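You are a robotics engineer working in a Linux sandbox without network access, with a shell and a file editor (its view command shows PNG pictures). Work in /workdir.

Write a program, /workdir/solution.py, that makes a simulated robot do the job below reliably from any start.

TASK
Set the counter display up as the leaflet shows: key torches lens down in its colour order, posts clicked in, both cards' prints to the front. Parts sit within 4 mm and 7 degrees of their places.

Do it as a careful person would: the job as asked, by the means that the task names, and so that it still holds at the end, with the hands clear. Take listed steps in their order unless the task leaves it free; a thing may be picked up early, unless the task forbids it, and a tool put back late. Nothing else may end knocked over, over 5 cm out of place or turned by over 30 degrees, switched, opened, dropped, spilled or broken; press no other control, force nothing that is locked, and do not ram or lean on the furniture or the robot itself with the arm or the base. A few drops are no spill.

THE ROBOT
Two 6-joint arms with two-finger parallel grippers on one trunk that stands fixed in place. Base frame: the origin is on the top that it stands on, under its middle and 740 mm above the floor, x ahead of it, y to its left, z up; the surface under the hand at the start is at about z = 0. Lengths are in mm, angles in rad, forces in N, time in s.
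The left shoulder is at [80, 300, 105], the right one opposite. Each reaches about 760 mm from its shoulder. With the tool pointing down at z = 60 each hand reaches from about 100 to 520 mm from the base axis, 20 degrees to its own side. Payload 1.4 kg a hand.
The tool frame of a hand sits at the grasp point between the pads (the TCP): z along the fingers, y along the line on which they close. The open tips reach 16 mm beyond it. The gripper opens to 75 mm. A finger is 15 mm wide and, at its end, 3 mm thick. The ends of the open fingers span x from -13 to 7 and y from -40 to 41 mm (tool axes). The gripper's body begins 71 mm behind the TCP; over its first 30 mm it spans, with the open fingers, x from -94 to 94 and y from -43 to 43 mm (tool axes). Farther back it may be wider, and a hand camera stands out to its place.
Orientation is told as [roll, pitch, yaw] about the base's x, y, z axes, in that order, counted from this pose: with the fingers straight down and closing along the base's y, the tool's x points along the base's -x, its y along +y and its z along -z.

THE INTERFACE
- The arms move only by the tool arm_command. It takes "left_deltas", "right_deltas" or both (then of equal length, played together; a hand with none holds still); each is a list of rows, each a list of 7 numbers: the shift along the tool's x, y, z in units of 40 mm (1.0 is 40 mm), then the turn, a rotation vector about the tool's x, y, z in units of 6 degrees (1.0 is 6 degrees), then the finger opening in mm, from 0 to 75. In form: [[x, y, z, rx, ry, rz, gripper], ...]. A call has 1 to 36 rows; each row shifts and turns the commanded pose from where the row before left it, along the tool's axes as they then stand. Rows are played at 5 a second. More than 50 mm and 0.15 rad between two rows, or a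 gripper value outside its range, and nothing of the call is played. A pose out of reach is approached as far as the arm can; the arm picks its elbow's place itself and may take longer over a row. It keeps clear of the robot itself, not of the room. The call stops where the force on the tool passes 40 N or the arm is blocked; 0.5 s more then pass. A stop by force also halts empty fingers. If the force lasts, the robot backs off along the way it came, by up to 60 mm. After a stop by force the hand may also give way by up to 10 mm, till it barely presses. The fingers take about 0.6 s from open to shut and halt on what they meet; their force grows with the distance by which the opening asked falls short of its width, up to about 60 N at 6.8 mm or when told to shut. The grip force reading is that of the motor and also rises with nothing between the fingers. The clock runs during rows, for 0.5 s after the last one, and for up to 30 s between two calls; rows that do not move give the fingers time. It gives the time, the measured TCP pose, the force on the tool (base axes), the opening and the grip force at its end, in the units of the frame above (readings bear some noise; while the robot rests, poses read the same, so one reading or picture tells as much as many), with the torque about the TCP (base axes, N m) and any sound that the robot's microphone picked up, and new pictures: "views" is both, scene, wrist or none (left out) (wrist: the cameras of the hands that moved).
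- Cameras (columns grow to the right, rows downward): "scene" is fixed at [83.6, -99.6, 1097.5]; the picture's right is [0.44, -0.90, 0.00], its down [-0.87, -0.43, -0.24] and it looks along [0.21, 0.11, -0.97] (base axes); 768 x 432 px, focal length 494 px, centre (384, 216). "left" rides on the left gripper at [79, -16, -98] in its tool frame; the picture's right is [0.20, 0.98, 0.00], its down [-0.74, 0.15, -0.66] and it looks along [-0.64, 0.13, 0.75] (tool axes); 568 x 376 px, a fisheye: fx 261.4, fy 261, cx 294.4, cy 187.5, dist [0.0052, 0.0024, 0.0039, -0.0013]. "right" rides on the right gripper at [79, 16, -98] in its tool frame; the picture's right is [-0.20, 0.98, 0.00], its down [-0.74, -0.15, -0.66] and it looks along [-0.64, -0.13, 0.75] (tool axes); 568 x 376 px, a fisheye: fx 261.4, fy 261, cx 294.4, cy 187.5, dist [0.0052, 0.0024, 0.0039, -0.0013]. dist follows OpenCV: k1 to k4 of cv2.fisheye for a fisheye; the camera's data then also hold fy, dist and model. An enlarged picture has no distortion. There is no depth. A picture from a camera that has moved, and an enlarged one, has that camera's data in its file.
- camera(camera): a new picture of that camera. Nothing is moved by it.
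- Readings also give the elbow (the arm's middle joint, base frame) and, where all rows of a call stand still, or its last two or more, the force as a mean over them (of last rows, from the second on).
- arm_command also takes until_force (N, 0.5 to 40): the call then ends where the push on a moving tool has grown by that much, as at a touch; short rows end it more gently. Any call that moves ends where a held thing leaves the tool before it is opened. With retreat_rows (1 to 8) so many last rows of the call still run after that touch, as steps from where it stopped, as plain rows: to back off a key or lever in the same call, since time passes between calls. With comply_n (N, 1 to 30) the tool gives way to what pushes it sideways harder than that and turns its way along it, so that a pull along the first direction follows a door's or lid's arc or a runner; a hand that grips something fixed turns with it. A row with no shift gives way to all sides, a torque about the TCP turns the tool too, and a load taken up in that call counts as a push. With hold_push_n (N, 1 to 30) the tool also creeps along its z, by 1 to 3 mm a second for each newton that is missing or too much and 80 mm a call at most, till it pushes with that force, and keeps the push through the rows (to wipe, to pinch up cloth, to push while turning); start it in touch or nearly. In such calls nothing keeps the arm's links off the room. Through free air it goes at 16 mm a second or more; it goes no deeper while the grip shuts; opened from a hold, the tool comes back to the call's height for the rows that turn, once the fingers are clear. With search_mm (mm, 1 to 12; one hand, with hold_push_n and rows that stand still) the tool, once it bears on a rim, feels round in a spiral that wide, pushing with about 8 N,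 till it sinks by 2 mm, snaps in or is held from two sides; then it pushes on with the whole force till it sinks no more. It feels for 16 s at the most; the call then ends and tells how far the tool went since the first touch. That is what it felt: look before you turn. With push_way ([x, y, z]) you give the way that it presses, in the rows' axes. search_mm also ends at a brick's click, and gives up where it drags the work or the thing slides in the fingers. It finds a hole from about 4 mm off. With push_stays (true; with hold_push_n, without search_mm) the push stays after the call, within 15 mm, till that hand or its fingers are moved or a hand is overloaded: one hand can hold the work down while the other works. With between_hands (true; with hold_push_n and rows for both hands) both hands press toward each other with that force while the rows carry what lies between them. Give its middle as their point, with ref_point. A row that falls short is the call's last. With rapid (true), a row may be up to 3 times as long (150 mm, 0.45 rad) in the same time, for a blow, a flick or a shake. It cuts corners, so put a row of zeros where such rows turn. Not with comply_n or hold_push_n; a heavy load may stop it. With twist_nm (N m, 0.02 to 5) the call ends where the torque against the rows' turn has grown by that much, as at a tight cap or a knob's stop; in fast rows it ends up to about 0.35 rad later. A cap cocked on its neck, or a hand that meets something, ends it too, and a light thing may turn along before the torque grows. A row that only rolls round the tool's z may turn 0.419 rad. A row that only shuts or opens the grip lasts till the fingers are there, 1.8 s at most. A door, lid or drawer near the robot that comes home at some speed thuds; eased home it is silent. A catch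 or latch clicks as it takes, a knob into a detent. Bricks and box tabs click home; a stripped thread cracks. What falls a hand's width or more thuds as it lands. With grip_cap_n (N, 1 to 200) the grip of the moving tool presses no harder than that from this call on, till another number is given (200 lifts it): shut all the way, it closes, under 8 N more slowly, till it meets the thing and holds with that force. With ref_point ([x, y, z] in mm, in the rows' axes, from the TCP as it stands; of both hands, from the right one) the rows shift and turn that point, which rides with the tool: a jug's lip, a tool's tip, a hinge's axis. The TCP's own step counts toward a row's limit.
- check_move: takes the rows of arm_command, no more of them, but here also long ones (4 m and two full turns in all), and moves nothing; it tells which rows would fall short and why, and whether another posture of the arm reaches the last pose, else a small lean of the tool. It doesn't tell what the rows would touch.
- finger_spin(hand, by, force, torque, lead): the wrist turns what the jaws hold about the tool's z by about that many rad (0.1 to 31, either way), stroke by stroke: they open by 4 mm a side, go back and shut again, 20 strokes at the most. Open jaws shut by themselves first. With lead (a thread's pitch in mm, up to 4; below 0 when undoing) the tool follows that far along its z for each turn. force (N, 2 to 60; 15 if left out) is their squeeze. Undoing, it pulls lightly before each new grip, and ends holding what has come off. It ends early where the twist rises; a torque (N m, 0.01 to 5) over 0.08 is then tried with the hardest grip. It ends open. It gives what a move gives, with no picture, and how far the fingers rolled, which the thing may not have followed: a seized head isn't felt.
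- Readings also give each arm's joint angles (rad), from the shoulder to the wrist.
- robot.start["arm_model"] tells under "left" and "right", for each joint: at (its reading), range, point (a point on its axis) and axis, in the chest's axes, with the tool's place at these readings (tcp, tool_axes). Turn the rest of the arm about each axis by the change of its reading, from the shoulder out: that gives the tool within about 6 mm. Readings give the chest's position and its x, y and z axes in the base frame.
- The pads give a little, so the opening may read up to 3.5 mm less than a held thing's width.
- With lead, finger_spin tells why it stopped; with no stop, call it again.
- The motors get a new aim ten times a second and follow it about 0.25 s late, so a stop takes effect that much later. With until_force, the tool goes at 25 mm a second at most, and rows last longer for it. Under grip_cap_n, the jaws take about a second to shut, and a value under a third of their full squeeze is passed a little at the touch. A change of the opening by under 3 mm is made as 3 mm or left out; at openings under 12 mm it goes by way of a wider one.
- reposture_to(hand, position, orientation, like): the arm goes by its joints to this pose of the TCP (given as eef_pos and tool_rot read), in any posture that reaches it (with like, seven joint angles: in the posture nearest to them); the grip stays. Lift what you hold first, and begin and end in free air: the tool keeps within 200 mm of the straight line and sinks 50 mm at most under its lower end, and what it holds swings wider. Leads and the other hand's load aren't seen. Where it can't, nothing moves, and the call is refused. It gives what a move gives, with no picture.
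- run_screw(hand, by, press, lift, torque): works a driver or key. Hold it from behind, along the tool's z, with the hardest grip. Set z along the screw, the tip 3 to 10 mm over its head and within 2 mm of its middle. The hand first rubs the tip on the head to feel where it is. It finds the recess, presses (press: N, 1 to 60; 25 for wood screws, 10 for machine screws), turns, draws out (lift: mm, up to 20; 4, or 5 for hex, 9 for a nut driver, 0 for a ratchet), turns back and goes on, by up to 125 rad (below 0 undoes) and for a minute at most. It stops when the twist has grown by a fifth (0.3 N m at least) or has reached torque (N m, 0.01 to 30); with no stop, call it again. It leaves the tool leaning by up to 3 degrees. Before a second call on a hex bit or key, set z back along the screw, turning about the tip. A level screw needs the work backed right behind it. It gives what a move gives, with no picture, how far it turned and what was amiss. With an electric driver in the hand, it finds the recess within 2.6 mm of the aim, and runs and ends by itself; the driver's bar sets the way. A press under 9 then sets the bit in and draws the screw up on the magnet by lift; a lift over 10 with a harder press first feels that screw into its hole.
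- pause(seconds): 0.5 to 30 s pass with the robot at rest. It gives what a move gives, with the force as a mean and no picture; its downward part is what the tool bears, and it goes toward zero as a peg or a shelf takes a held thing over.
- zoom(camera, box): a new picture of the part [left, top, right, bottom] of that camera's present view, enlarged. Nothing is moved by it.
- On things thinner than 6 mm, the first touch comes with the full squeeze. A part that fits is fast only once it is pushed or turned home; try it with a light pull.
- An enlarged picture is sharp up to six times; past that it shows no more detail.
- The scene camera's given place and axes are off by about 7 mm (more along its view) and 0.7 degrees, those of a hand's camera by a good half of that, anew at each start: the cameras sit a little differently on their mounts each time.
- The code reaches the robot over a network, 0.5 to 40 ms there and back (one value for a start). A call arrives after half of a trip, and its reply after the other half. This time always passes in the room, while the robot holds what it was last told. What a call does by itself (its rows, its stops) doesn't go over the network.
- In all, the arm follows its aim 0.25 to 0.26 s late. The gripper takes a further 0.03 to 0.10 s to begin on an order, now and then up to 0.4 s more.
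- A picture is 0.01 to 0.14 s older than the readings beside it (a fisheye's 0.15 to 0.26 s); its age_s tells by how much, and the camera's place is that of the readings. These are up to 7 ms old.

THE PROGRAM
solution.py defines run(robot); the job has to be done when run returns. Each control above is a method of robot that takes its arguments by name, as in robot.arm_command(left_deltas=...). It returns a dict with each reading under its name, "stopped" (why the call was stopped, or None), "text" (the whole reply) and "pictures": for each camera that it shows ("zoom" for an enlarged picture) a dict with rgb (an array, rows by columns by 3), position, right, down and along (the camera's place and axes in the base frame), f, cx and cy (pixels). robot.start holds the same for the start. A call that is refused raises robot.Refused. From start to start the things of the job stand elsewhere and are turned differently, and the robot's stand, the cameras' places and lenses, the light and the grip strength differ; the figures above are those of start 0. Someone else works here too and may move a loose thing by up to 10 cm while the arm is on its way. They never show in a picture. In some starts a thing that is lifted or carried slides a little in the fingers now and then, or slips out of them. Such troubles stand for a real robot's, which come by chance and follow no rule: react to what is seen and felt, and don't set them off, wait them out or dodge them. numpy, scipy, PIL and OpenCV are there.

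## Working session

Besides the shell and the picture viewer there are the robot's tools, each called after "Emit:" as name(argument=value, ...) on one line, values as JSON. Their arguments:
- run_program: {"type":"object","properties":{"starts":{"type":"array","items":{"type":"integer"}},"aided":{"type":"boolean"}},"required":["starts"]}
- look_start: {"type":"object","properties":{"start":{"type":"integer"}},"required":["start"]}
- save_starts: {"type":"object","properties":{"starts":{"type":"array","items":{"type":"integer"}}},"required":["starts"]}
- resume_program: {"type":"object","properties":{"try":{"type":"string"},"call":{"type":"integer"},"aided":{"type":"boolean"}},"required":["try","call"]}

Start 0 reads:
time: 0.0
left_eef_pos: [396.4, 295.8, 118.7]
left_tool_rot: [-0.007, 0.025, 0.0]
left_contact_force: [0.8, 0.2, 0.2]
left_wrist_torque: [-0.03, 0.01, -0.03]
left_gripper_width: 75.0
left_finger_force: 0.1
left_joint angles: [0.007, 0.449, 0.0, 1.302, 1.414, 1.562, 0.007]
left_elbow: [194.0, 299.2, 342.9]
right_eef_pos: [307.3, -296.8, 125.2]
right_tool_rot: [0.007, 0.018, -0.002]
right_contact_force: [-0.2, 0.0, 0.3]
right_wrist_torque: [0.01, -0.01, -0.01]
right_gripper_width: 75.0
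right_finger_force: 0.0
right_joint angles: [0.007, 0.089, 0.0, 1.737, 1.335, 1.564, 0.009]
right_elbow: [103.0, -299.7, 368.1]
chest position: [-0.0, -0.1, 104.9]
chest axes: [[1.0, 0.0, 0.0], [0.0, 1.0, 0.0], [0.0, 0.0, 1.0]]
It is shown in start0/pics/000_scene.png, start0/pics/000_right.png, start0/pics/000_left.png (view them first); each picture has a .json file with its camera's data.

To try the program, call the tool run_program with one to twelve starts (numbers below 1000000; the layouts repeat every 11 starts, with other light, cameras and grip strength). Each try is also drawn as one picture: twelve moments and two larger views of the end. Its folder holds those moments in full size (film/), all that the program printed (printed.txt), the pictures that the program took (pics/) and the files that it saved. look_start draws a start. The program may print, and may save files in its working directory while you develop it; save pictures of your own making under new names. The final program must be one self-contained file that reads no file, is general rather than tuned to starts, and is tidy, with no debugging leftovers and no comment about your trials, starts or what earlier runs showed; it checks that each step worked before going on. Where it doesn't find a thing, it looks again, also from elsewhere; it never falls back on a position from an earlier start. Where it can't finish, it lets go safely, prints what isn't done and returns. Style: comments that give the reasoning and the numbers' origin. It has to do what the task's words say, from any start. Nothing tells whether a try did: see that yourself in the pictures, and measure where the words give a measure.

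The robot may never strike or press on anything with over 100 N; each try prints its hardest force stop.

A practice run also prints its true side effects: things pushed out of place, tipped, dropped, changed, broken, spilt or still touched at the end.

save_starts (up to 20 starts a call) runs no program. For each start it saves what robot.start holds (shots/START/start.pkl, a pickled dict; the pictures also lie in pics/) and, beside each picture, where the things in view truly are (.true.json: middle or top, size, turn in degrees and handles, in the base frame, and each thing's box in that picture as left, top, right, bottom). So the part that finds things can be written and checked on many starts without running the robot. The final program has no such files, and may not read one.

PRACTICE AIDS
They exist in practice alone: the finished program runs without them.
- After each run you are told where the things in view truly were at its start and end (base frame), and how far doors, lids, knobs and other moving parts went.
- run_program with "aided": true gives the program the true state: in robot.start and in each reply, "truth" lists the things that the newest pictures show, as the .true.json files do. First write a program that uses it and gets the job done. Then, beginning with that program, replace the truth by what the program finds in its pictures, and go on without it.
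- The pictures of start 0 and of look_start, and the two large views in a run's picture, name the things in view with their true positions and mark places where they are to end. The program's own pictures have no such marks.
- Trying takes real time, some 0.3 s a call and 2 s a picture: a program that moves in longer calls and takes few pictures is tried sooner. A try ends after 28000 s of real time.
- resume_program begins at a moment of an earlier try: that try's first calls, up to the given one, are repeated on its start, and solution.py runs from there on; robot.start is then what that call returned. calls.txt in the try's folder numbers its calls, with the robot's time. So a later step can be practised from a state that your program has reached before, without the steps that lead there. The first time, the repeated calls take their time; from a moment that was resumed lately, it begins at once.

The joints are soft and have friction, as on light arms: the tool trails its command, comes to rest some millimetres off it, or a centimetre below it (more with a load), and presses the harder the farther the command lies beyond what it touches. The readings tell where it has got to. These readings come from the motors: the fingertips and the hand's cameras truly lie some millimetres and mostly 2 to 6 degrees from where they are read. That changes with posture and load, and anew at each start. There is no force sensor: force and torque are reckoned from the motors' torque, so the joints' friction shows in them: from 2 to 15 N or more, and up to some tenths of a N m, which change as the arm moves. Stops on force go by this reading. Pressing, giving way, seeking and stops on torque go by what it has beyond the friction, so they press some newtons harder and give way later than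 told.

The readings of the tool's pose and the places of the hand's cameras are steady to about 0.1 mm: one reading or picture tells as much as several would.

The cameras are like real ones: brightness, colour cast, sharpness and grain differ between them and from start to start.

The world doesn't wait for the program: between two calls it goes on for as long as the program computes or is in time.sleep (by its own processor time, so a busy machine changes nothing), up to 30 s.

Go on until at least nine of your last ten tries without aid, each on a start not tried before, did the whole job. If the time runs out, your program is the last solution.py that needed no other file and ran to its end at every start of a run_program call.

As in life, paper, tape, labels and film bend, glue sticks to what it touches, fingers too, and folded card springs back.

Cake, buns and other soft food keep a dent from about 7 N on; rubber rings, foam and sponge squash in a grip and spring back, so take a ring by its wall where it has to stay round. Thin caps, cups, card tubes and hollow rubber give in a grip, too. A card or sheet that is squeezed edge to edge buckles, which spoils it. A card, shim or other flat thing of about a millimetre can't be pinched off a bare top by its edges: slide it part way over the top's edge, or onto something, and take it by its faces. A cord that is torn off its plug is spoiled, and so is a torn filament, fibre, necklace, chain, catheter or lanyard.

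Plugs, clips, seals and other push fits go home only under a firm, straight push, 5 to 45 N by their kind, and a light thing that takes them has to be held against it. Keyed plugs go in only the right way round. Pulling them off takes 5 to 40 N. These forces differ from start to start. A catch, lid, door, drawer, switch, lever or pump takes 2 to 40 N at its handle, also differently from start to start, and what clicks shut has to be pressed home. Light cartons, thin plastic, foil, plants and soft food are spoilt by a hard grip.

```bash
cd /workdir; ls -laR . | head -50; cat start0/pics/*.json; nproc; free -g; python3 -c "import cv2, numpy, scipy; print(cv2.__version__, numpy.__version__, scipy.__version__)"; pip list 2>/dev/null
```

```text
.:
total 16
drwxr-xr-x  4 agent agent 4096 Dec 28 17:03 .
drwxr-xr-x 22 root  root  4096 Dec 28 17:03 ..
drwxr-xr-x  2 agent agent 4096 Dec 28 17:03 pics
drwxr-xr-x  3 agent agent 4096 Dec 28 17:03 start0

./pics:
total 8
drwxr-xr-x 2 agent agent 4096 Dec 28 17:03 .
drwxr-xr-x 4 agent agent 4096 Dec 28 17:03 ..

./start0:
total 12
drwxr-xr-x 3 agent agent 4096 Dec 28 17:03 .
drwxr-xr-x 4 agent agent 4096 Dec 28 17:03 ..
drwxr-xr-x 2 agent agent 4096 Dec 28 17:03 pics

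./start0/pics:
total 1168
drwxr-xr-x 2 agent agent   4096 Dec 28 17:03 .
drwxr-xr-x 3 agent agent   4096 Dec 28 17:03 ..
-rw-r--r-- 1 agent agent    269 Jan  1  1970 000_left.json
-rw-r--r-- 1 agent agent 333412 Jan  1  1970 000_left.png
-rw-r--r-- 1 agent agent    273 Jan  1  1970 000_right.json
-rw-r--r-- 1 agent agent 329133 Jan  1  1970 000_right.png
-rw-r--r-- 1 agent agent    195 Jan  1  1970 000_scene.json
-rw-r--r-- 1 agent agent 507499 Jan  1  1970 000_scene.png
{"position": [320.3, 280.4, 219.0], "right": [-0.204, 0.979, -0.003], "down": [0.7539, 0.1591, 0.6375], "along": [0.6246, 0.1278, -0.7705], "f": 261.4, "cx": 294.4, "cy": 187.5, "fy": 261.0, "dist": [0.0052, 0.0024, 0.0039, -0.0013], "model": "fisheye", "age_s": 0.188}{"position": [231.3, -280.9, 224.3], "right": [0.2034, 0.9791, 0.0032], "down": [0.7496, -0.1578, 0.6427], "along": [0.6298, -0.1283, -0.7661], "f": 261.4, "cx": 294.4, "cy": 187.5, "fy": 261.0, "dist": [0.0052, 0.0024, 0.0039, -0.0013], "model": "fisheye", "age_s": 0.203}{"position": [83.6, -99.6, 1097.5], "right": [0.4445, -0.8958, 0.0], "down": [-0.8699, -0.4316, -0.2388], "along": [0.2139, 0.1061, -0.9711], "f": 494.0, "cx": 384.0, "cy": 216.0, "age_s": 0.116}2
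               total        used        free      shared  buff/cache   available
Mem:               3           0           3           0           0           3
Swap:              0           0           0
4.12.0 2.3.5 1.16.1
```

View /workdir/start0/pics/000_scene.png

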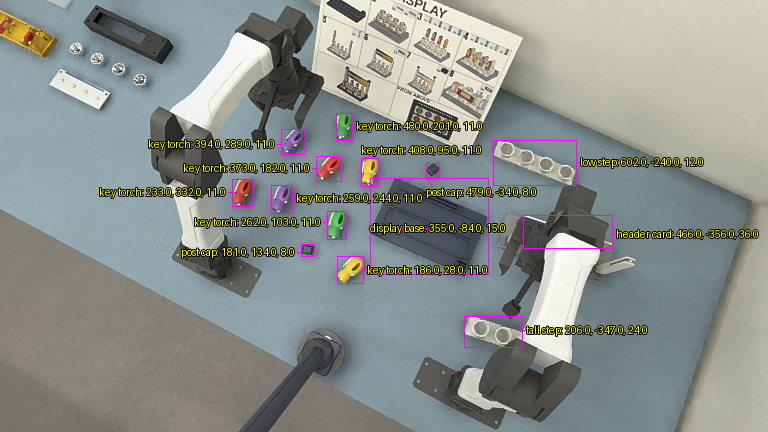

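View /workdir/start0/pics/000_left.png

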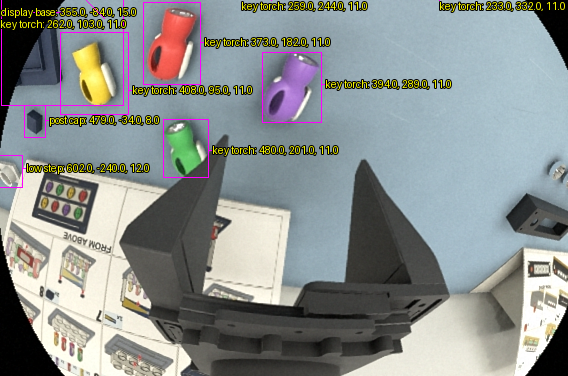

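View /workdir/start0/pics/000_right.png

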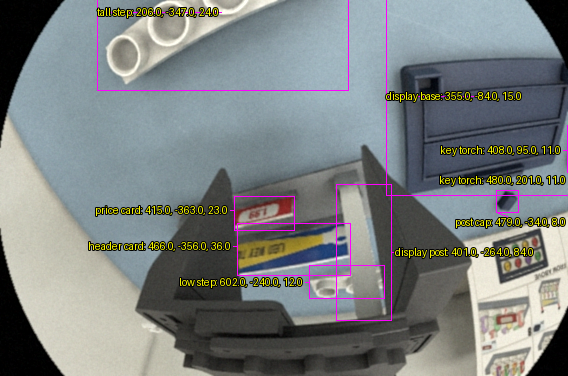

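Emit:
save_starts(starts=[0,1,2,3,4,5,6,7,8,9,10])

```text
shots/0: start.pkl, pics/000_scene.true.json, pics/000_right.true.json, pics/000_left.true.json
shots/1: start.pkl, pics/000_scene.true.json, pics/000_right.true.json, pics/000_left.true.json
shots/2: start.pkl, pics/000_scene.true.json, pics/000_right.true.json, pics/000_left.true.json
shots/3: start.pkl, pics/000_scene.true.json, pics/000_right.true.json, pics/000_left.true.json
shots/4: start.pkl, pics/000_scene.true.json, pics/000_right.true.json, pics/000_left.true.json
shots/5: start.pkl, pics/000_scene.true.json, pics/000_right.true.json, pics/000_left.true.json
shots/6: start.pkl, pics/000_scene.true.json, pics/000_right.true.json, pics/000_left.true.json
shots/7: start.pkl, pics/000_scene.true.json, pics/000_right.true.json, pics/000_left.true.json
shots/8: start.pkl, pics/000_scene.true.json, pics/000_right.true.json, pics/000_left.true.json
shots/9: start.pkl, pics/000_scene.true.json, pics/000_right.true.json, pics/000_left.true.json
shots/10: start.pkl, pics/000_scene.true.json, pics/000_right.true.json, pics/000_left.true.json
```

Emit:
look_start(start=1)

```text
time: 0.0
left_eef_pos: [396.6, 296.6, 118.8]
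left_tool_rot: [-0.005, 0.023, 0.0]
left_contact_force: [-0.1, -0.6, 0.5]
left_wrist_torque: [-0.02, -0.01, -0.01]
left_gripper_width: 75.1
left_finger_force: 0.0
left_joint angles: [0.007, 0.447, 0.0, 1.306, 1.412, 1.566, 0.007]
left_elbow: [193.9, 298.8, 343.0]
right_eef_pos: [398.4, -296.3, 118.9]
right_tool_rot: [0.007, 0.033, 0.0]
right_contact_force: [0.2, -0.1, 0.5]
right_wrist_torque: [0.0, 0.01, 0.03]
right_gripper_width: 75.1
right_finger_force: 0.1
right_joint angles: [0.007, 0.466, 0.0, 1.278, 1.431, 1.564, 0.007]
right_elbow: [199.0, -299.1, 341.0]
chest position: [-0.1, 0.1, 105.0]
chest axes: [[1.0, 0.0, 0.0], [0.0, 1.0, 0.0], [0.0, 0.0, 1.0]]
pictures: runs/002_start1/pics/000_scene.png, runs/002_start1/pics/000_right.png, runs/002_start1/pics/000_left.png
```

```bash
cd /workdir; cat shots/0/pics/000_scene.true.json; echo; cat shots/0/pics/000_right.true.json; echo; python3 -c "
import pickle
d=pickle.load(open('shots/0/start.pkl','rb'))
for k,v in d.items():
    if k=='pictures':
        for c,p in v.items(): print(c,{a:(b if a!='rgb' else b.shape) for a,b in p.items()})
    else: print(k,':',v)
"
```

```text
{"time_s": 0.0, "things": [{"name": "display base", "centre": [355.0, -84.0, 15.0], "size": [232.0, 144.0, 30.0], "yaw": 93.0, "tilt": 0, "foot_top_z": [0.0, 30.0], "box": [370, 178, 488, 274]}, {"name": "low step", "centre": [602.0, -240.0, 12.0], "size": [192.0, 40.0, 23.0], "yaw": 94.0, "tilt": 0, "foot_top_z": [0.0, 23.0], "box": [493, 140, 576, 185]}, {"name": "key torch", "centre": [373.0, 182.0, 11.0], "size": [26.0, 37.0, 63.0], "yaw": 66.0, "tilt": 93, "foot_top_z": [-8.0, 31.0], "box": [316, 156, 341, 181]}, {"name": "key torch", "centre": [186.0, 28.0, 11.0], "size": [26.0, 37.0, 63.0], "yaw": 61.0, "tilt": 93, "foot_top_z": [-8.0, 31.0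], "box": [337, 256, 363, 283]}, {"name": "key torch", "centre": [480.0, 201.0, 11.0], "size": [26.0, 37.0, 63.0], "yaw": 98.0, "tilt": 93, "foot_top_z": [-8.0, 31.0], "box": [336, 113, 352, 140]}, {"name": "key torch", "centre": [259.0, 244.0, 11.0], "size": [26.0, 37.0, 63.0], "yaw": 87.0, "tilt": 93, "foot_top_z": [-8.0, 31.0], "box": [271, 185, 292, 213]}, {"name": "tall step", "centre": [206.0, -347.0, 24.0], "size": [192.0, 40.0, 47.0], "yaw": -81.0, "tilt": 0, "foot_top_z": [0.0, 47.0], "box": [464, 316, 522, 347]}, {"name": "key torch", "centre": [262.0, 103.0, 11.0], "size": [26.0, 37.0, 63.0], "yaw": 89.0, "tilt": 93, "foot_top_z": [-8.0, 31.0], "box": [327, 211, 346, 239]}, {"name": "key torch", "centre": [394.0, 289.0, 11.0], "size": [26.0, 37.0, 63.0], "yaw": 69.0, "tilt": 93, "foot_top_z": [-8.0, 31.0], "box": [281, 129, 305, 154]}, {"name": "key torch", "centre": [233.0, 332.0, 11.0], "size": [26.0, 37.0, 63.0], "yaw": 88.0, "tilt": 93, "foot_top_z": [-8.0, 31.0], "box": [232, 179, 253, 206]}, {"name": "key torch", "centre": [408.0, 95.0, 11.0], "size": [26.0, 37.0, 63.0], "yaw": 95.0, "tilt": 93, "foot_top_z": [-8.0, 31.0], "box": [361, 158, 378, 186]}, {"name": "post cap", "centre": [479.0, -34.0, 8.0], "size": [24.0, 20.0, 16.0], "yaw": -23.0, "tilt": 0, "foot_top_z": [0.0, 16.0], "box": [426, 163, 439, 177]}, {"name": "post cap", "centre": [181.0, 134.0, 8.0], "size": [24.0, 20.0, 16.0], "yaw": -72.0, "tilt": 0, "foot_top_z": [0.0, 16.0], "box": [301, 244, 314, 256]}, {"name": "header card", "centre": [466.0, -356.0, 36.0], "size": [193.0, 3.0, 60.0], "yaw": -82.0, "tilt": 0, "foot_top_z": [6.0, 66.0], "box": [523, 215, 612, 248]}, {"name": "price card", "centre": [415.0, -363.0, 23.0], "size": [80.0, 3.0, 34.0], "yaw": -82.0, "tilt": 0, "foot_top_z":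 [6.0, 40.0]}, {"name": "display post", "centre": [401.0, -264.0, 84.0], "size": [18.0, 14.0, 155.0], "yaw": -82.0, "tilt": 0, "foot_top_z": [6.0, 161.0]}]}
{"time_s": 0.0, "things": [{"name": "display base", "centre": [355.0, -84.0, 15.0], "size": [232.0, 144.0, 30.0], "yaw": 93.0, "tilt": 0, "foot_top_z": [0.0, 30.0], "box": [386, -2, 596, 195]}, {"name": "low step", "centre": [602.0, -240.0, 12.0], "size": [192.0, 40.0, 23.0], "yaw": 94.0, "tilt": 0, "foot_top_z": [0.0, 23.0], "box": [309, 265, 384, 298]}, {"name": "key torch", "centre": [373.0, 182.0, 11.0], "size": [26.0, 37.0, 63.0], "yaw": 66.0, "tilt": 93, "foot_top_z": [-8.0, 31.0]}, {"name": "key torch", "centre": [186.0, 28.0, 11.0], "size": [26.0, 37.0, 63.0], "yaw": 61.0, "tilt": 93, "foot_top_z": [-8.0, 31.0]}, {"name": "key torch", "centre": [480.0, 201.0, 11.0], "size": [26.0, 37.0, 63.0], "yaw": 98.0, "tilt": 93, "foot_top_z": [-8.0, 31.0], "box": [588, 165, 595, 197]}, {"name": "key torch", "centre": [259.0, 244.0, 11.0], "size": [26.0, 37.0, 63.0], "yaw": 87.0, "tilt": 93, "foot_top_z": [-8.0, 31.0]}, {"name": "tall step", "centre": [206.0, -347.0, 24.0], "size": [192.0, 40.0, 47.0], "yaw": -81.0, "tilt": 0, "foot_top_z": [0.0, 47.0], "box": [97, -69, 348, 90]}, {"name": "key torch", "centre": [262.0, 103.0, 11.0], "size": [26.0, 37.0, 63.0], "yaw": 89.0, "tilt": 93, "foot_top_z": [-8.0, 31.0]}, {"name": "key torch", "centre": [394.0, 289.0, 11.0], "size": [26.0, 37.0, 63.0], "yaw": 69.0, "tilt": 93, "foot_top_z": [-8.0, 31.0]}, {"name": "key torch", "centre": [233.0, 332.0, 11.0], "size": [26.0, 37.0, 63.0], "yaw": 88.0, "tilt": 93, "foot_top_z": [-8.0, 31.0]}, {"name": "key torch", "centre": [408.0, 95.0, 11.0], "size": [26.0, 37.0, 63.0], "yaw": 95.0, "tilt": 93, "foot_top_z": [-8.0, 31.0], "box": [567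, 125, 594, 172]}, {"name": "post cap", "centre": [479.0, -34.0, 8.0], "size": [24.0, 20.0, 16.0], "yaw": -23.0, "tilt": 0, "foot_top_z": [0.0, 16.0], "box": [496, 190, 518, 212]}, {"name": "post cap", "centre": [181.0, 134.0, 8.0], "size": [24.0, 20.0, 16.0], "yaw": -72.0, "tilt": 0, "foot_top_z": [0.0, 16.0]}, {"name": "header card", "centre": [466.0, -356.0, 36.0], "size": [193.0, 3.0, 60.0], "yaw": -82.0, "tilt": 0, "foot_top_z": [6.0, 66.0], "box": [237, 223, 350, 275]}, {"name": "price card", "centre": [415.0, -363.0, 23.0], "size": [80.0, 3.0, 34.0], "yaw": -82.0, "tilt": 0, "foot_top_z": [6.0, 40.0], "box": [234, 196, 294, 230]}, {"name": "display post", "centre": [401.0, -264.0, 84.0], "size": [18.0, 14.0, 155.0], "yaw": -82.0, "tilt": 0, "foot_top_z": [6.0, 161.0], "box": [336, 184, 391, 320]}]}
stopped : None
text : time: 0.0
left_eef_pos: [396.4, 295.8, 118.7]
left_tool_rot: [-0.007, 0.025, 0.0]
left_contact_force: [0.8, 0.2, 0.2]
left_wrist_torque: [-0.03, 0.01, -0.03]
left_gripper_width: 75.0
left_finger_force: 0.1
left_joint angles: [0.007, 0.449, 0.0, 1.302, 1.414, 1.562, 0.007]
left_elbow: [194.0, 299.2, 342.9]
right_eef_pos: [307.3, -296.8, 125.2]
right_tool_rot: [0.007, 0.018, -0.002]
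right_contact_force: [-0.2, 0.0, 0.3]
right_wrist_torque: [0.01, -0.01, -0.01]
right_gripper_width: 75.0
right_finger_force: 0.0
right_joint angles: [0.007, 0.089, 0.0, 1.737, 1.335, 1.564, 0.009]
right_elbow: [103.0, -299.7, 368.1]
chest position: [-0.0, -0.1, 104.9]
chest axes: [[1.0, 0.0, 0.0], [0.0, 1.0, 0.0], [0.0, 0.0, 1.0]]
time : 0.0
left_eef_pos : [396.4, 295.8, 118.7]
left_tool_rot : [-0.007, 0.025, 0.0]
left_contact_force : [0.8, 0.2, 0.2]
left_wrist_torque : [-0.03, 0.01, -0.03]
left_gripper_width : 75.0
left_finger_force : 0.1
left_joint angles : [0.007, 0.449, 0.0, 1.302, 1.414, 1.562, 0.007]
left_elbow : [194.0, 299.2, 342.9]
right_eef_pos : [307.3, -296.8, 125.2]
right_tool_rot : [0.007, 0.018, -0.002]
right_contact_force : [-0.2, 0.0, 0.3]
right_wrist_torque : [0.01, -0.01, -0.01]
right_gripper_width : 75.0
right_finger_force : 0.0
right_joint angles : [0.007, 0.089, 0.0, 1.737, 1.335, 1.564, 0.009]
right_elbow : [103.0, -299.7, 368.1]
chest position : [-0.0, -0.1, 104.9]
chest axes : [[1.0, 0.0, 0.0], [0.0, 1.0, 0.0], [0.0, 0.0, 1.0]]
scene {'position': array([  83.6,  -99.6, 1097.5]), 'right': array([ 0.4445, -0.8958,  0.    ]), 'down': array([-0.8699, -0.4316, -0.2388]), 'along': array([ 0.2139,  0.1061, -0.9711]), 'f': 494.0, 'cx': 384.0, 'cy': 216.0, 'age_s': 0.116, 'rgb': (432, 768, 3)}
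right {'position': array([ 231.3, -280.9,  224.3]), 'right': array([0.2034, 0.9791, 0.0032]), 'down': array([ 0.7496, -0.1578,  0.6427]), 'along': array([ 0.6298, -0.1283, -0.7661]), 'f': 261.4, 'cx': 294.4, 'cy': 187.5, 'fy': 261.0, 'dist': array([ 0.0052,  0.0024,  0.0039, -0.0013]), 'model': 'fisheye', 'age_s': 0.203, 'rgb': (376, 568, 3)}
left {'position': array([320.3, 280.4, 219. ]), 'right': array([-0.204,  0.979, -0.003]), 'down': array([0.7539, 0.1591, 0.6375]), 'along': array([ 0.6246,  0.1278, -0.7705]), 'f': 261.4, 'cx': 294.4, 'cy': 187.5, 'fy': 261.0, 'dist': array([ 0.0052,  0.0024,  0.0039, -0.0013]), 'model': 'fisheye', 'age_s': 0.188, 'rgb': (376, 568, 3)}
arm_model : {'left': {'at': [0.00733, 0.44855, 0.0, 1.30271, 1.41407, 1.56294, 0.0075], 'range': [[-2.58309, 3.01942], [-1.53589, 2.05949], [0.0, 0.0], [0.03491, 3.05433], [-1.53589, 1.53589], [0.03491, 3.10669], [-2.05949, 2.05949]], 'point': [[60.0, 300.0, -40.9], [80.0, 299.8, 0.0], [80.0, 299.8, 0.0], [194.5, 299.0, 237.9], [446.2, 297.1, 253.0], [484.0, 296.9, 178.1], [443.7, 296.9, 143.7]], 'axis': [[0.0, 0.0, -1.0], [0.0073, 1.0, 0.0], [0.0, 0.0, 0.0], [0.0073, 1.0, 0.0], [0.0073, 1.0, 0.0], [0.9997, -0.0073, -0.0238], [0.0238, 0.0077, 0.9997]], 'slides': [False, False, False, False, False, False, False], 'tcp': [396.5, 295.9, 13.8], 'tool_axes': [[-0.9997, -0.0003, 0.0238], [-0.0004, 1.0, -0.0077], [-0.0238, -0.0077, -0.9997]]}, 'right': {'at': [0.00698, 0.08814, 0.0, 1.73625, 1.33448, 1.56347, 0.00803], 'range': [[-2.58309, 3.01942], [-1.53589, 2.05949], [0.0, 0.0], [0.03491, 3.05433], [-1.53589, 1.53589], [0.03491, 3.10669], [-2.05949, 2.05949]], 'point': [[60.0, -300.0, -40.9], [80.0, -299.8, 0.0], [80.0, -299.8, 0.0], [103.2, -299.7, 263.0], [355.5, -297.9, 259.6], [393.7, -297.6, 185.0],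 [353.6, -297.7, 150.3]], 'axis': [[0.0, 0.0, 1.0], [-0.0071, 1.0, 0.0], [0.0, 0.0, 0.0], [-0.0071, 1.0, 0.0], [-0.0071, 1.0, 0.0], [-0.9998, -0.0071, 0.0173], [-0.0173, 0.0072, -0.9998]], 'slides': [False, False, False, False, False, False, False], 'tcp': [307.3, -296.7, 20.1], 'tool_axes': [[-0.9999, 0.0011, 0.0173], [0.0012, 1.0, 0.0072], [-0.0173, 0.0072, -0.9998]]}}
```

View /workdir/runs/002_start1/pics/000_scene.png

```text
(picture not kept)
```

```bash
cd /workdir; mkdir -p dev; cat > dev/montage.py <<'E'
import pickle, numpy as np, cv2, json
ims=[]
for s in range(11):
    d=pickle.load(open(f'shots/{s}/start.pkl','rb'))
    p=d['pictures']['scene']
    im=p['rgb'][:,:,::-1].copy()
    cv2.putText(im,str(s),(10,30),0,1,(0,0,255),2)
    ims.append(im)
    print(s,p['position'],p['along'],p['f'],p['rgb'].shape, d['left_eef_pos'],d['right_eef_pos'])
    for c in('left','right'):
        q=d['pictures'][c]; print('   ',c,q['f'],q['cx'],q['cy'],q['dist'],q['rgb'].shape)
ims.append(ims[0]*0)
for k in range(2):
    m=np.vstack([np.hstack(ims[6*k+2*i:6*k+2*i+2]) for i in range(3)])
    cv2.imwrite(f'dev/m{k}.png',m)
E
python3 dev/montage.py
```

```text
0 [  83.6  -99.6 1097.5] [ 0.2139  0.1061 -0.9711] 494.0 (432, 768, 3) [396.4, 295.8, 118.7] [307.3, -296.8, 125.2]
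    left 261.4 294.4 187.5 [ 0.0052  0.0024  0.0039 -0.0013] (376, 568, 3)
    right 261.4 294.4 187.5 [ 0.0052  0.0024  0.0039 -0.0013] (376, 568, 3)
1 [  15.3 -357.2 1043.2] [ 0.2381  0.3044 -0.9223] 407.8 (432, 768, 3) [396.6, 296.6, 118.8] [398.4, -296.3, 118.9]
    left 261.4 294.4 187.5 [ 0.0052  0.0024  0.0039 -0.0013] (376, 568, 3)
    right 261.4 294.4 187.5 [ 0.0052  0.0024  0.0039 -0.0013] (376, 568, 3)
2 [-479.6  509.6 1025.6] [ 0.5443 -0.5042 -0.6705] 593.5 (432, 768, 3) [399.2, 296.8, 111.7] [188.5, -629.5, 117.5]
    left 261.4 294.4 187.5 [ 0.0052  0.0024  0.0039 -0.0013] (376, 568, 3)
    right 261.4 294.4 187.5 [ 0.0052  0.0024  0.0039 -0.0013] (376, 568, 3)
3 [-114.9  345.5  871. ] [ 0.4155 -0.479  -0.7732] 593.5 (432, 768, 3) [397.3, 298.6, 117.5] [398.6, -296.8, 117.5]
    left 261.4 294.4 187.5 [ 0.0052  0.0024  0.0039 -0.0013] (376, 568, 3)
    right 261.4 294.4 187.5 [ 0.0052  0.0024  0.0039 -0.0013] (376, 568, 3)
4 [  -6.4  403.  1085.7] [ 0.2496 -0.1158 -0.9614] 426.0 (432, 768, 3) [398.7, 296.0, 123.5] [308.0, -297.2, 124.9]
    left 261.4 294.4 187.5 [ 0.0052  0.0024  0.0039 -0.0013] (376, 568, 3)
    right 261.4 294.4 187.5 [ 0.0052  0.0024  0.0039 -0.0013] (376, 568, 3)
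5 [-152.9  260.2 1017.5] [ 0.3994 -0.4124 -0.8188] 525.0 (432, 768, 3) [397.7, 296.6, 112.2] [188.3, -629.7, 115.7]
    left 261.4 294.4 187.5 [ 0.0052  0.0024  0.0039 -0.0013] (376, 568, 3)
    right 261.4 294.4 187.5 [ 0.0052  0.0024  0.0039 -0.0013] (376, 568, 3)
6 [-421.6  686.2  922.4] [ 0.5466 -0.5993 -0.5849] 593.5 (432, 768, 3) [399.7, 296.3, 111.9] [200.1, -624.8, 117.2]
    left 261.4 294.4 187.5 [ 0.0052  0.0024  0.0039 -0.0013] (376, 568, 3)
    right 261.4 294.4 187.5 [ 0.0052  0.0024  0.0039 -0.0013] (376, 568, 3)
7 [-149.   428.9  866.7] [ 0.3609 -0.5166 -0.7764] 536.8 (432, 768, 3) [397.2, 296.3, 112.4] [398.4, -302.9, 119.5]
    left 261.4 294.4 187.5 [ 0.0052  0.0024  0.0039 -0.0013] (376, 568, 3)
    right 261.4 294.4 187.5 [ 0.0052  0.0024  0.0039 -0.0013] (376, 568, 3)
8 [-262.7 1309.4 1110.7] [ 0.2981 -0.7468 -0.5945] 593.5 (432, 768, 3) [398.0, 296.5, 103.7] [400.1, -294.3, 120.1]
    left 261.4 294.4 187.5 [ 0.0052  0.0024  0.0039 -0.0013] (376, 568, 3)
    right 261.4 294.4 187.5 [ 0.0052  0.0024  0.0039 -0.0013] (376, 568, 3)
9 [-279.5 -267.6  851.7] [ 0.5035  0.4719 -0.7237] 539.0 (432, 768, 3) [187.6, 630.8, 106.6] [399.6, -296.5, 116.6]
    left 261.4 294.4 187.5 [ 0.0052  0.0024  0.0039 -0.0013] (376, 568, 3)
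    right 261.4 294.4 187.5 [ 0.0052  0.0024  0.0039 -0.0013] (376, 568, 3)
10 [ -55.3  -17.2 1152.1] [ 0.2948 -0.0785 -0.9523] 488.0 (432, 768, 3) [397.2, 296.4, 112.5] [399.0, -296.8, 118.8]
    left 261.4 294.4 187.5 [ 0.0052  0.0024  0.0039 -0.0013] (376, 568, 3)
    right 261.4 294.4 187.5 [ 0.0052  0.0024  0.0039 -0.0013] (376, 568, 3)
```

View /workdir/dev/m0.png

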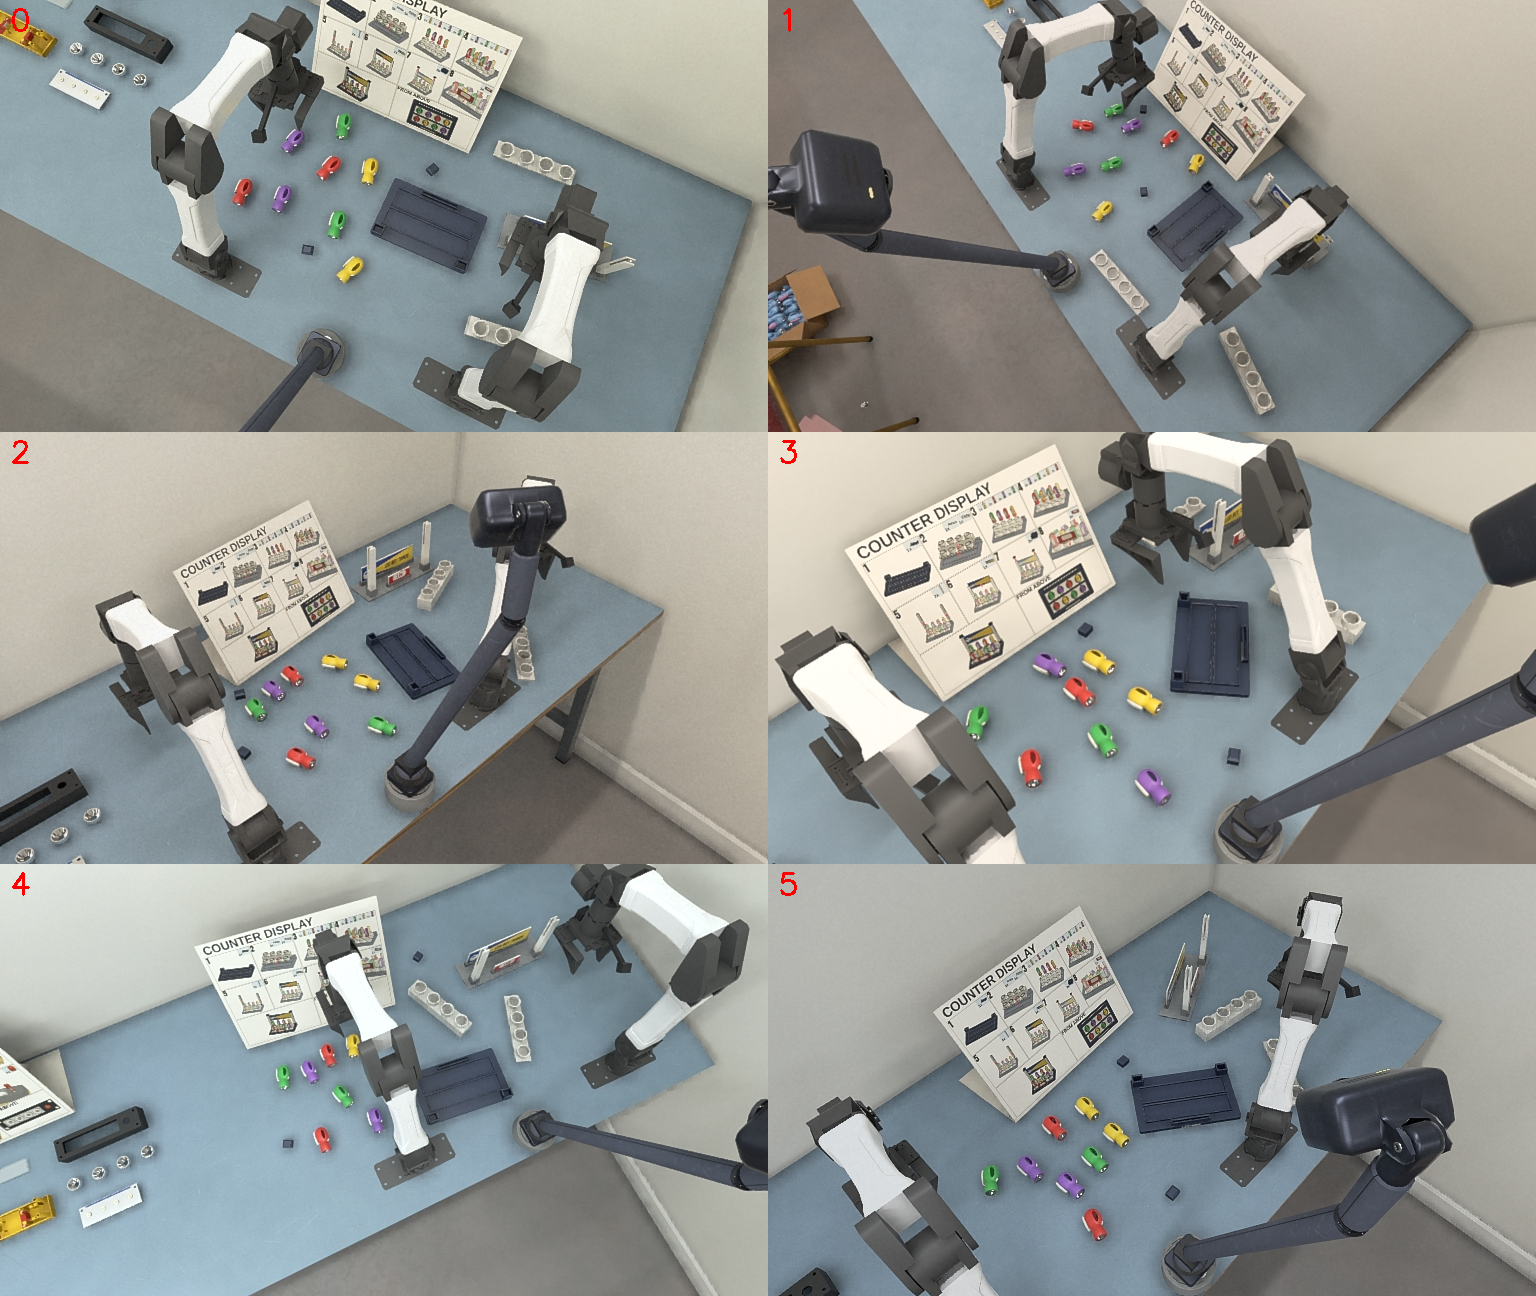

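View /workdir/dev/m1.png

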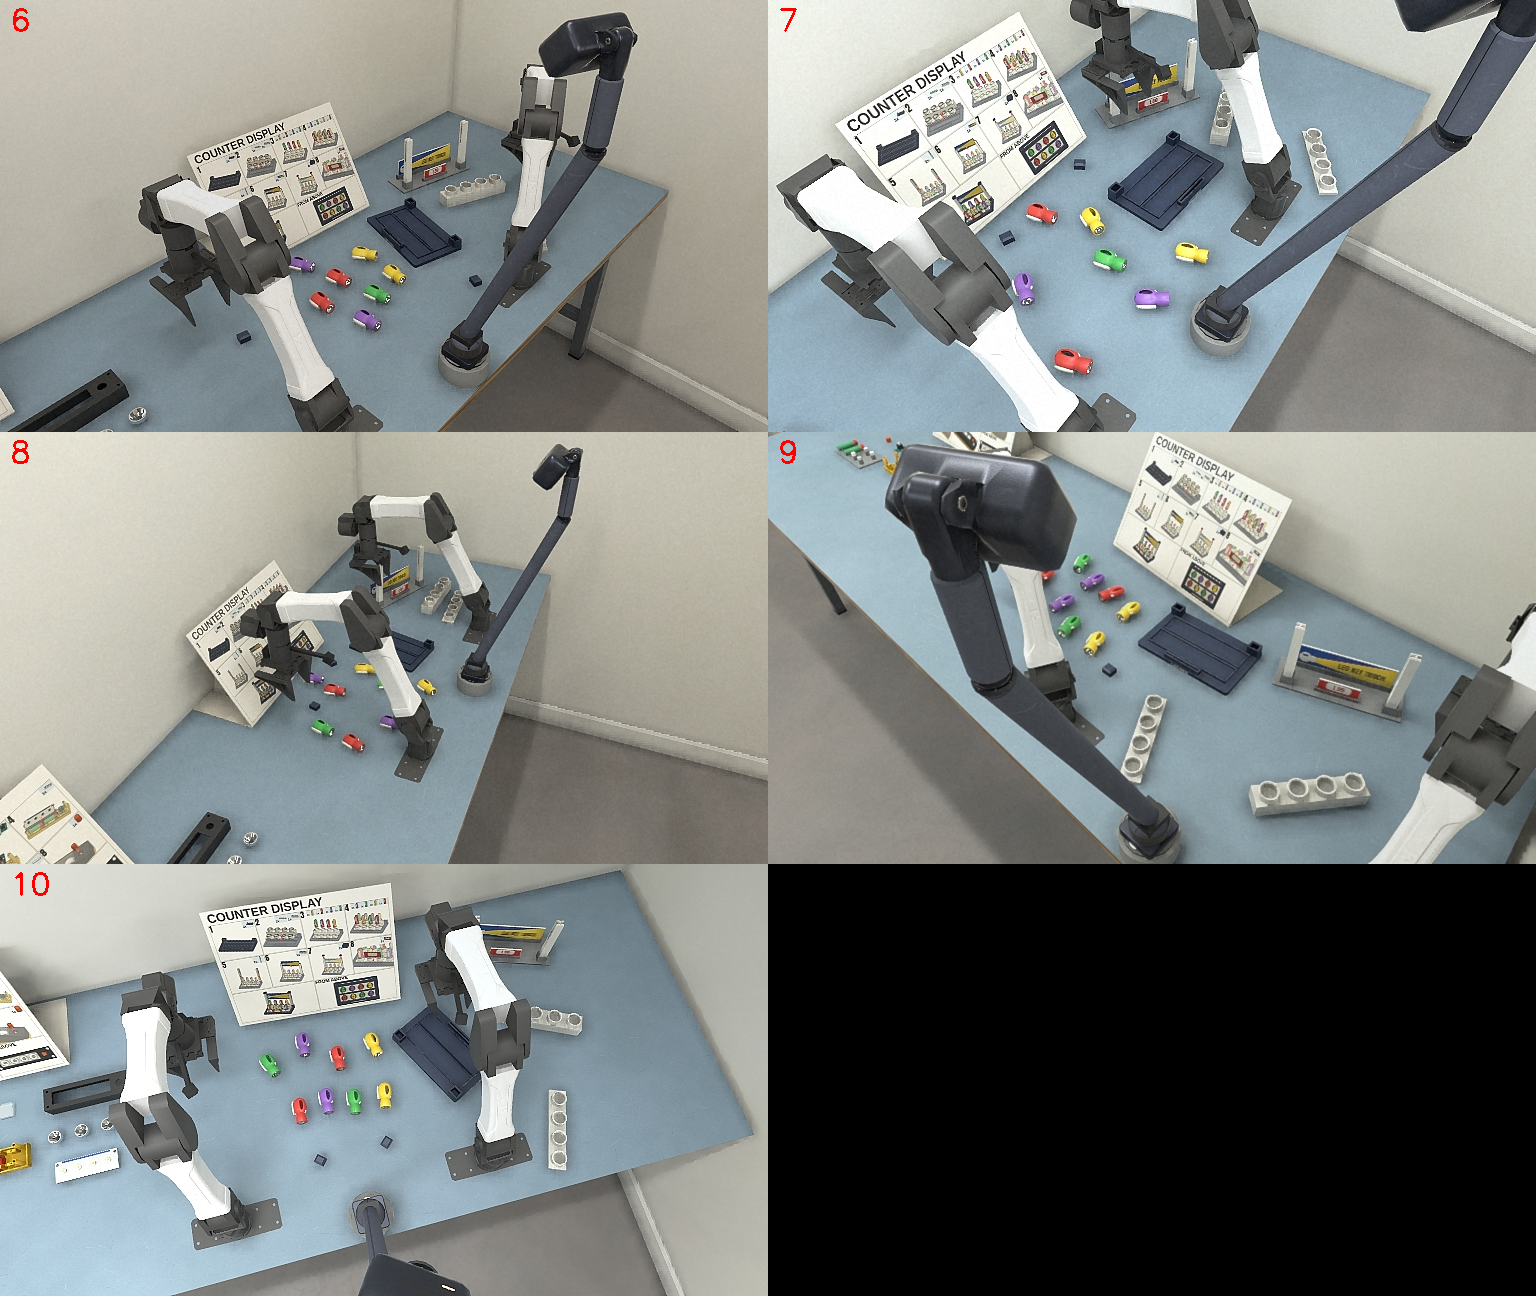

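```bash
cd /workdir; cat > solution.py <<'E'
import cv2, numpy as np
def run(robot):
    def z(name, box):
        r=robot.zoom(camera='scene', box=box)
        p=r['pictures']['zoom']
        print(name,{k:v for k,v in p.items() if k!='rgb'},p['rgb'].shape)
        cv2.imwrite(name+'.png',p['rgb'][:,:,::-1])
    z('all',[60,0,360,270])
    z('a',[90,70,210,170])
    z('b',[180,20,310,140])
    z('c',[120,150,260,260])
    z('d',[230,80,350,200])
    z('base',[390,150,500,275])
    z('torch',[250,200,410,330])
E
python3 - <<'E'
import json
for s in range(11):
    T={}
    for c in ('scene','left','right'):
        for t in json.load(open(f'/workdir/shots/{s}/pics/000_{c}.true.json'))['things']:
            T[(t['name'],tuple(t['centre']))]=t
    print('---',s)
    for n in sorted(set(k[0] for k in T)):
        print('  ',n,[(int(t['centre'][0]),int(t['centre'][1]),int(t['yaw'])) for k,t in T.items() if k[0]==n])
E
```

```text
--- 0
   display base [(355, -84, 93)]
   display post [(401, -264, -82)]
   header card [(466, -356, -82)]
   key torch [(373, 182, 66), (186, 28, 61), (480, 201, 98), (259, 244, 87), (262, 103, 89), (394, 289, 69), (233, 332, 88), (408, 95, 95)]
   low step [(602, -240, 94)]
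   post cap [(479, -34, -23), (181, 134, -72)]
   price card [(415, -363, -82)]
   tall step [(206, -347, -81)]
--- 1
   display base [(362, -108, 4)]
   display post [(537, -156, -92)]
   header card [(586, -257, -92)]
   key torch [(478, 150, 90), (186, 78, 93), (406, 331, 71), (195, 231, 60), (290, 183, 69), (414, 254, 75), (299, 342, 35), (485, 37, 107)]
   low step [(107, -107, -86)]
   post cap [(480, 284, 47), (311, 57, -121)]
   price card [(534, -256, -92)]
   tall step [(220, -460, -103)]
--- 2
   display base [(269, -273, -12)]
   display post [(534, -372, -93)]
   header card [(581, -475, -93)]
   key torch [(418, -14, 77), (280, -130, 101), (384, 110, 71), (254, 39, 77), (157, -66, 98), (407, 47, 81), (206, 118, 95), (385, -117, 108)]
   low step [(99, -493, -46)]
   post cap [(301, 196, 16), (452, 111, 66)]
   price card [(529, -472, -93)]
   tall step [(432, -525, -66)]
--- 3
   display base [(278, -273, -54)]
   display post [(418, -465, -94)]
   header card [(463, -568, -94)]
   key torch [(384, -24, 74), (284, -87, 84), (469, 136, 32), (164, 26, 69), (283, 18, 61), (469, -29, 89), (335, 132, 47), (406, -95, 84)]
   low step [(569, -508, 91)]
   post cap [(100, -105, 120), (483, -137, -82)]
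   price card [(411, -564, -94)]
   tall step [(171, -471, -178)]
--- 4
   display base [(182, 107, 83)]
   display post [(437, -69, -90)]
   header card [(489, -168, -90)]
   key torch [(406, 386, 75), (382, 200, 82), (401, 516, 63), (194, 345, 71), (287, 396, 92), (385, 448, 81), (206, 487, 75), (403, 316, 59)]
   low step [(261, -107, -20)]
   post cap [(572, 38, 120), (233, 570, 64)]
   price card [(437, -169, -90)]
   tall step [(398, 60, -158)]
--- 5
   display base [(261, -278, -126)]
   display post [(440, -478, -61)]
   header card [(534, -541, -61)]
   key torch [(413, -17, 75), (303, -100, 79), (411, 154, 48), (285, 48, 81), (291, -27, 76), (372, 81, 79), (187, 67, 61), (399, -101, 74)]
   low step [(145, -503, -33)]
   post cap [(440, -253, -86), (122, -89, 95)]
   price card [(488, -566, -61)]
   tall step [(347, -541, -97)]
--- 6
   display base [(358, -270, 164)]
   display post [(512, -429, -103)]
   header card [(539, -538, -103)]
   key torch [(369, -13, 83), (281, -110, 71), (408, 148, 96), (225, 41, 81), (264, -33, 84), (468, 13, 98), (337, 68, 74), (385, -118, 102)]
   low step [(138, -498, 130)]
   post cap [(129, -225, 156), (383, 246, 77)]
   price card [(489, -526, -103)]
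   tall step [(349, -521, 68)]
--- 7
   display base [(270, -238, -92)]
   display post [(478, -325, -116)]
   header card [(480, -438, -116)]
   key torch [(421, -8, 89), (123, -103, 96), (422, 186, 89), (127, 22, 112), (240, 1, 89), (328, 139, 46), (165, 196, 96), (327, -55, 54)]
   low step [(29, -484, -54)]
   post cap [(437, 74, 68), (451, -163, 35)]
   price card [(432, -414, -116)]
   tall step [(275, -489, -68)]
--- 8
   display base [(288, -79, 169)]
   display post [(414, -287, -114)]
   header card [(421, -400, -114)]
   key torch [(361, 180, 81), (122, 70, 46), (324, 327, 65), (163, 242, 75), (229, 96, 97), (443, 155, 82), (226, 346, 59), (318, 58, 95)]
   low step [(171, -371, -87)]
   post cap [(384, 255, 169), (426, 62, 149)]
   price card [(373, -379, -114)]
   tall step [(244, -401, 88)]
--- 9
   display base [(385, 217, -85)]
   display post [(437, 29, -70)]
   header card [(521, -47, -70)]
   key torch [(380, 482, 66), (240, 392, 104), (409, 624, 107), (277, 543, 80), (238, 472, 96), (380, 548, 79), (309, 652, 91), (363, 409, 86)]
   low step [(140, 146, -152)]
   post cap [(209, 313, 92), (220, 607, 128)]
   price card [(472, -65, -70)]
   tall step [(239, -143, -40)]
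--- 10
   display base [(340, -273, 27)]
   display post [(529, -603, -109)]
   header card [(610, -525, -109)]
   key torch [(389, -13, 79), (265, -100, 69), (413, 156, 100), (287, 39, 77), (269, -25, 73), (447, 64, 77), (280, 107, 77), (401, -106, 89)]
   low step [(80, -477, 159)]
   post cap [(151, 85, 50), (153, -76, 133)]
   price card [(561, -508, -109)]
   tall step [(355, -537, -116)]
```

Emit:
run_program(starts=[3])

```text
start 3: the program ran to its end; ended at 0 s after 7 calls; force stops 0; side effects: none; picture: runs/003_start3/film.png
truly, at the start (base frame, mm): display base middle [278.0, -273.0, 15.0], turned -54.0 degrees; low step middle [569.0, -508.0, 12.0], turned 91.0 degrees; key torch middle [384.0, -24.0, 11.0], turned 74.0 degrees; key torch middle [284.0, -87.0, 11.0], turned 84.0 degrees; key torch middle [469.0, 136.0, 11.0], turned 32.0 degrees; key torch middle [164.0, 26.0, 11.0], turned 69.0 degrees; tall step middle [171.0, -471.0, 24.0], turned -178.0 degrees; key torch middle [283.0, 18.0, 11.0], turned 61.0 degrees; key torch middle [469.0, -29.0, 11.0], turned 89.0 degrees; key torch middle [335.0, 132.0, 11.0], turned 47.0 degrees; key torch middle [406.0, -95.0, 11.0], turned 84.0 degrees; post cap middle [100.0, -105.0, 8.0], turned 120.0 degrees; post cap middle [483.0, -137.0, 8.0], turned -82.0 degrees; header card middle [463.0, -568.0, 36.0], turned -94.0 degrees; price card middle [411.0, -564.0, 23.0], turned -94.0 degrees; display post middle [418.0, -465.0, 84.0], turned -94.0 degrees
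truly, at the end (base frame, mm): display base middle [278.0, -273.0, 15.0], turned -54.0 degrees; low step middle [569.0, -508.0, 12.0], turned 91.0 degrees; key torch middle [384.0, -24.0, 11.0], turned 74.0 degrees; key torch middle [284.0, -87.0, 11.0], turned 84.0 degrees; key torch middle [469.0, 136.0, 11.0], turned 32.0 degrees; key torch middle [164.0, 26.0, 11.0], turned 69.0 degrees; tall step middle [171.0, -471.0, 24.0], turned -178.0 degrees; key torch middle [283.0, 18.0, 11.0], turned 61.0 degrees; key torch middle [469.0, -29.0, 11.0], turned 89.0 degrees; key torch middle [335.0, 132.0, 11.0], turned 47.0 degrees; key torch middle [406.0, -95.0, 11.0], turned 84.0 degrees; post cap middle [100.0, -105.0, 8.0], turned 120.0 degrees; post cap middle [483.0, -137.0, 8.0], turned -82.0 degrees; header card middle [463.0, -568.0, 36.0], turned -94.0 degrees; price card middle [411.0, -564.0, 23.0], turned -94.0 degrees; display post middle [418.0, -465.0, 84.0], turned -94.0 degrees
all {'position': array([-114.9,  345.5,  871. ]), 'right': array([-0.7554, -0.6552,  0.    ]), 'down': array([-0.5066,  0.5841, -0.6341]), 'along': array([ 0.4155, -0.479 , -0.7732]), 'f': 949.5, 'cx': 614.4, 'cy': 345.6, 'age_s': 0.101} (432, 768, 3)
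a {'position': array([-114.9,  345.5,  871. ]), 'right': array([-0.7554, -0.6552,  0.    ]), 'down': array([-0.5066,  0.5841, -0.6341]), 'along': array([ 0.4155, -0.479 , -0.7732]), 'f': 2563.7, 'cx': 1394.9, 'cy': 630.7, 'age_s': 0.117} (432, 768, 3)
b {'position': array([-114.9,  345.5,  871. ]), 'right': array([-0.7554, -0.6552,  0.    ]), 'down': array([-0.5066,  0.5841, -0.6341]), 'along': array([ 0.4155, -0.479 , -0.7732]), 'f': 2136.4, 'cx': 884.4, 'cy': 705.6, 'age_s': 0.11} (432, 768, 3)
c {'position': array([-114.9,  345.5,  871. ]), 'right': array([-0.7554, -0.6552,  0.    ]), 'down': array([-0.5066,  0.5841, -0.6341]), 'along': array([ 0.4155, -0.479 , -0.7732]), 'f': 2330.7, 'cx': 1145.9, 'cy': 259.2, 'age_s': 0.117} (432, 768, 3)
d {'position': array([-114.9,  345.5,  871. ]), 'right': array([-0.7554, -0.6552,  0.    ]), 'down': array([-0.5066,  0.5841, -0.6341]), 'along': array([ 0.4155, -0.479 , -0.7732]), 'f': 2136.4, 'cx': 722.4, 'cy': 489.6, 'age_s': 0.1} (432, 768, 3)
base {'position': array([-114.9,  345.5,  871. ]), 'right': array([-0.7554, -0.6552,  0.    ]), 'down': array([-0.5066,  0.5841, -0.6341]), 'along': array([ 0.4155, -0.479 , -0.7732]), 'f': 2051.0, 'cx': 173.2, 'cy': 228.1, 'age_s': 0.093} (432, 768, 3)
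torch {'position': array([-114.9,  345.5,  871. ]), 'right': array([-0.7554, -0.6552,  0.    ]), 'down': array([-0.5066,  0.5841, -0.6341]), 'along': array([ 0.4155, -0.479 , -0.7732]), 'f': 1972.1, 'cx': 563.4, 'cy': 53.2, 'age_s': 0.086} (432, 768, 3)
```

```bash
cd /workdir; ls runs/003_start3 runs/003_start3/*; cat runs/003_start3/calls.txt; python3 -c "
import cv2,numpy as np,glob
d='runs/003_start3/'
import os
f=lambda n: cv2.imread(glob.glob(d+'**/'+n+'.png',recursive=True)[0])
cv2.imwrite('dev/v.png',np.vstack([np.hstack([f('a'),f('b')]),np.hstack([f('c'),f('d')]),np.hstack([f('base'),f('torch')])]))"
```

```text
runs/003_start3/a.png
runs/003_start3/all.png
runs/003_start3/b.png
runs/003_start3/base.png
runs/003_start3/c.png
runs/003_start3/calls.txt
runs/003_start3/d.png
runs/003_start3/film.png
runs/003_start3/printed.txt
runs/003_start3/solution.py
runs/003_start3/torch.png

runs/003_start3:
a.png
all.png
b.png
base.png
c.png
calls.txt
d.png
film
film.png
pics
printed.txt
solution.py
torch.png

runs/003_start3/film:
00_0s.png
01_0s.png
02_0s.png
03_0s.png
04_0s.png
05_0s.png
06_0s.png
07_0s.png
08_0s.png
09_0s.png
10_0s.png
11_0s.png

runs/003_start3/pics:
000_left.json
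000_left.png
000_right.json
000_right.png
000_scene.json
000_scene.png
001_zoom.json
001_zoom.png
002_zoom.json
002_zoom.png
003_zoom.json
003_zoom.png
004_zoom.json
004_zoom.png
005_zoom.json
005_zoom.png
006_zoom.json
006_zoom.png
007_zoom.json
007_zoom.png
1 0.1 s zoom
2 0.1 s zoom
3 0.2 s zoom
4 0.2 s zoom
5 0.2 s zoom
6 0.3 s zoom
7 0.4 s zoom
```

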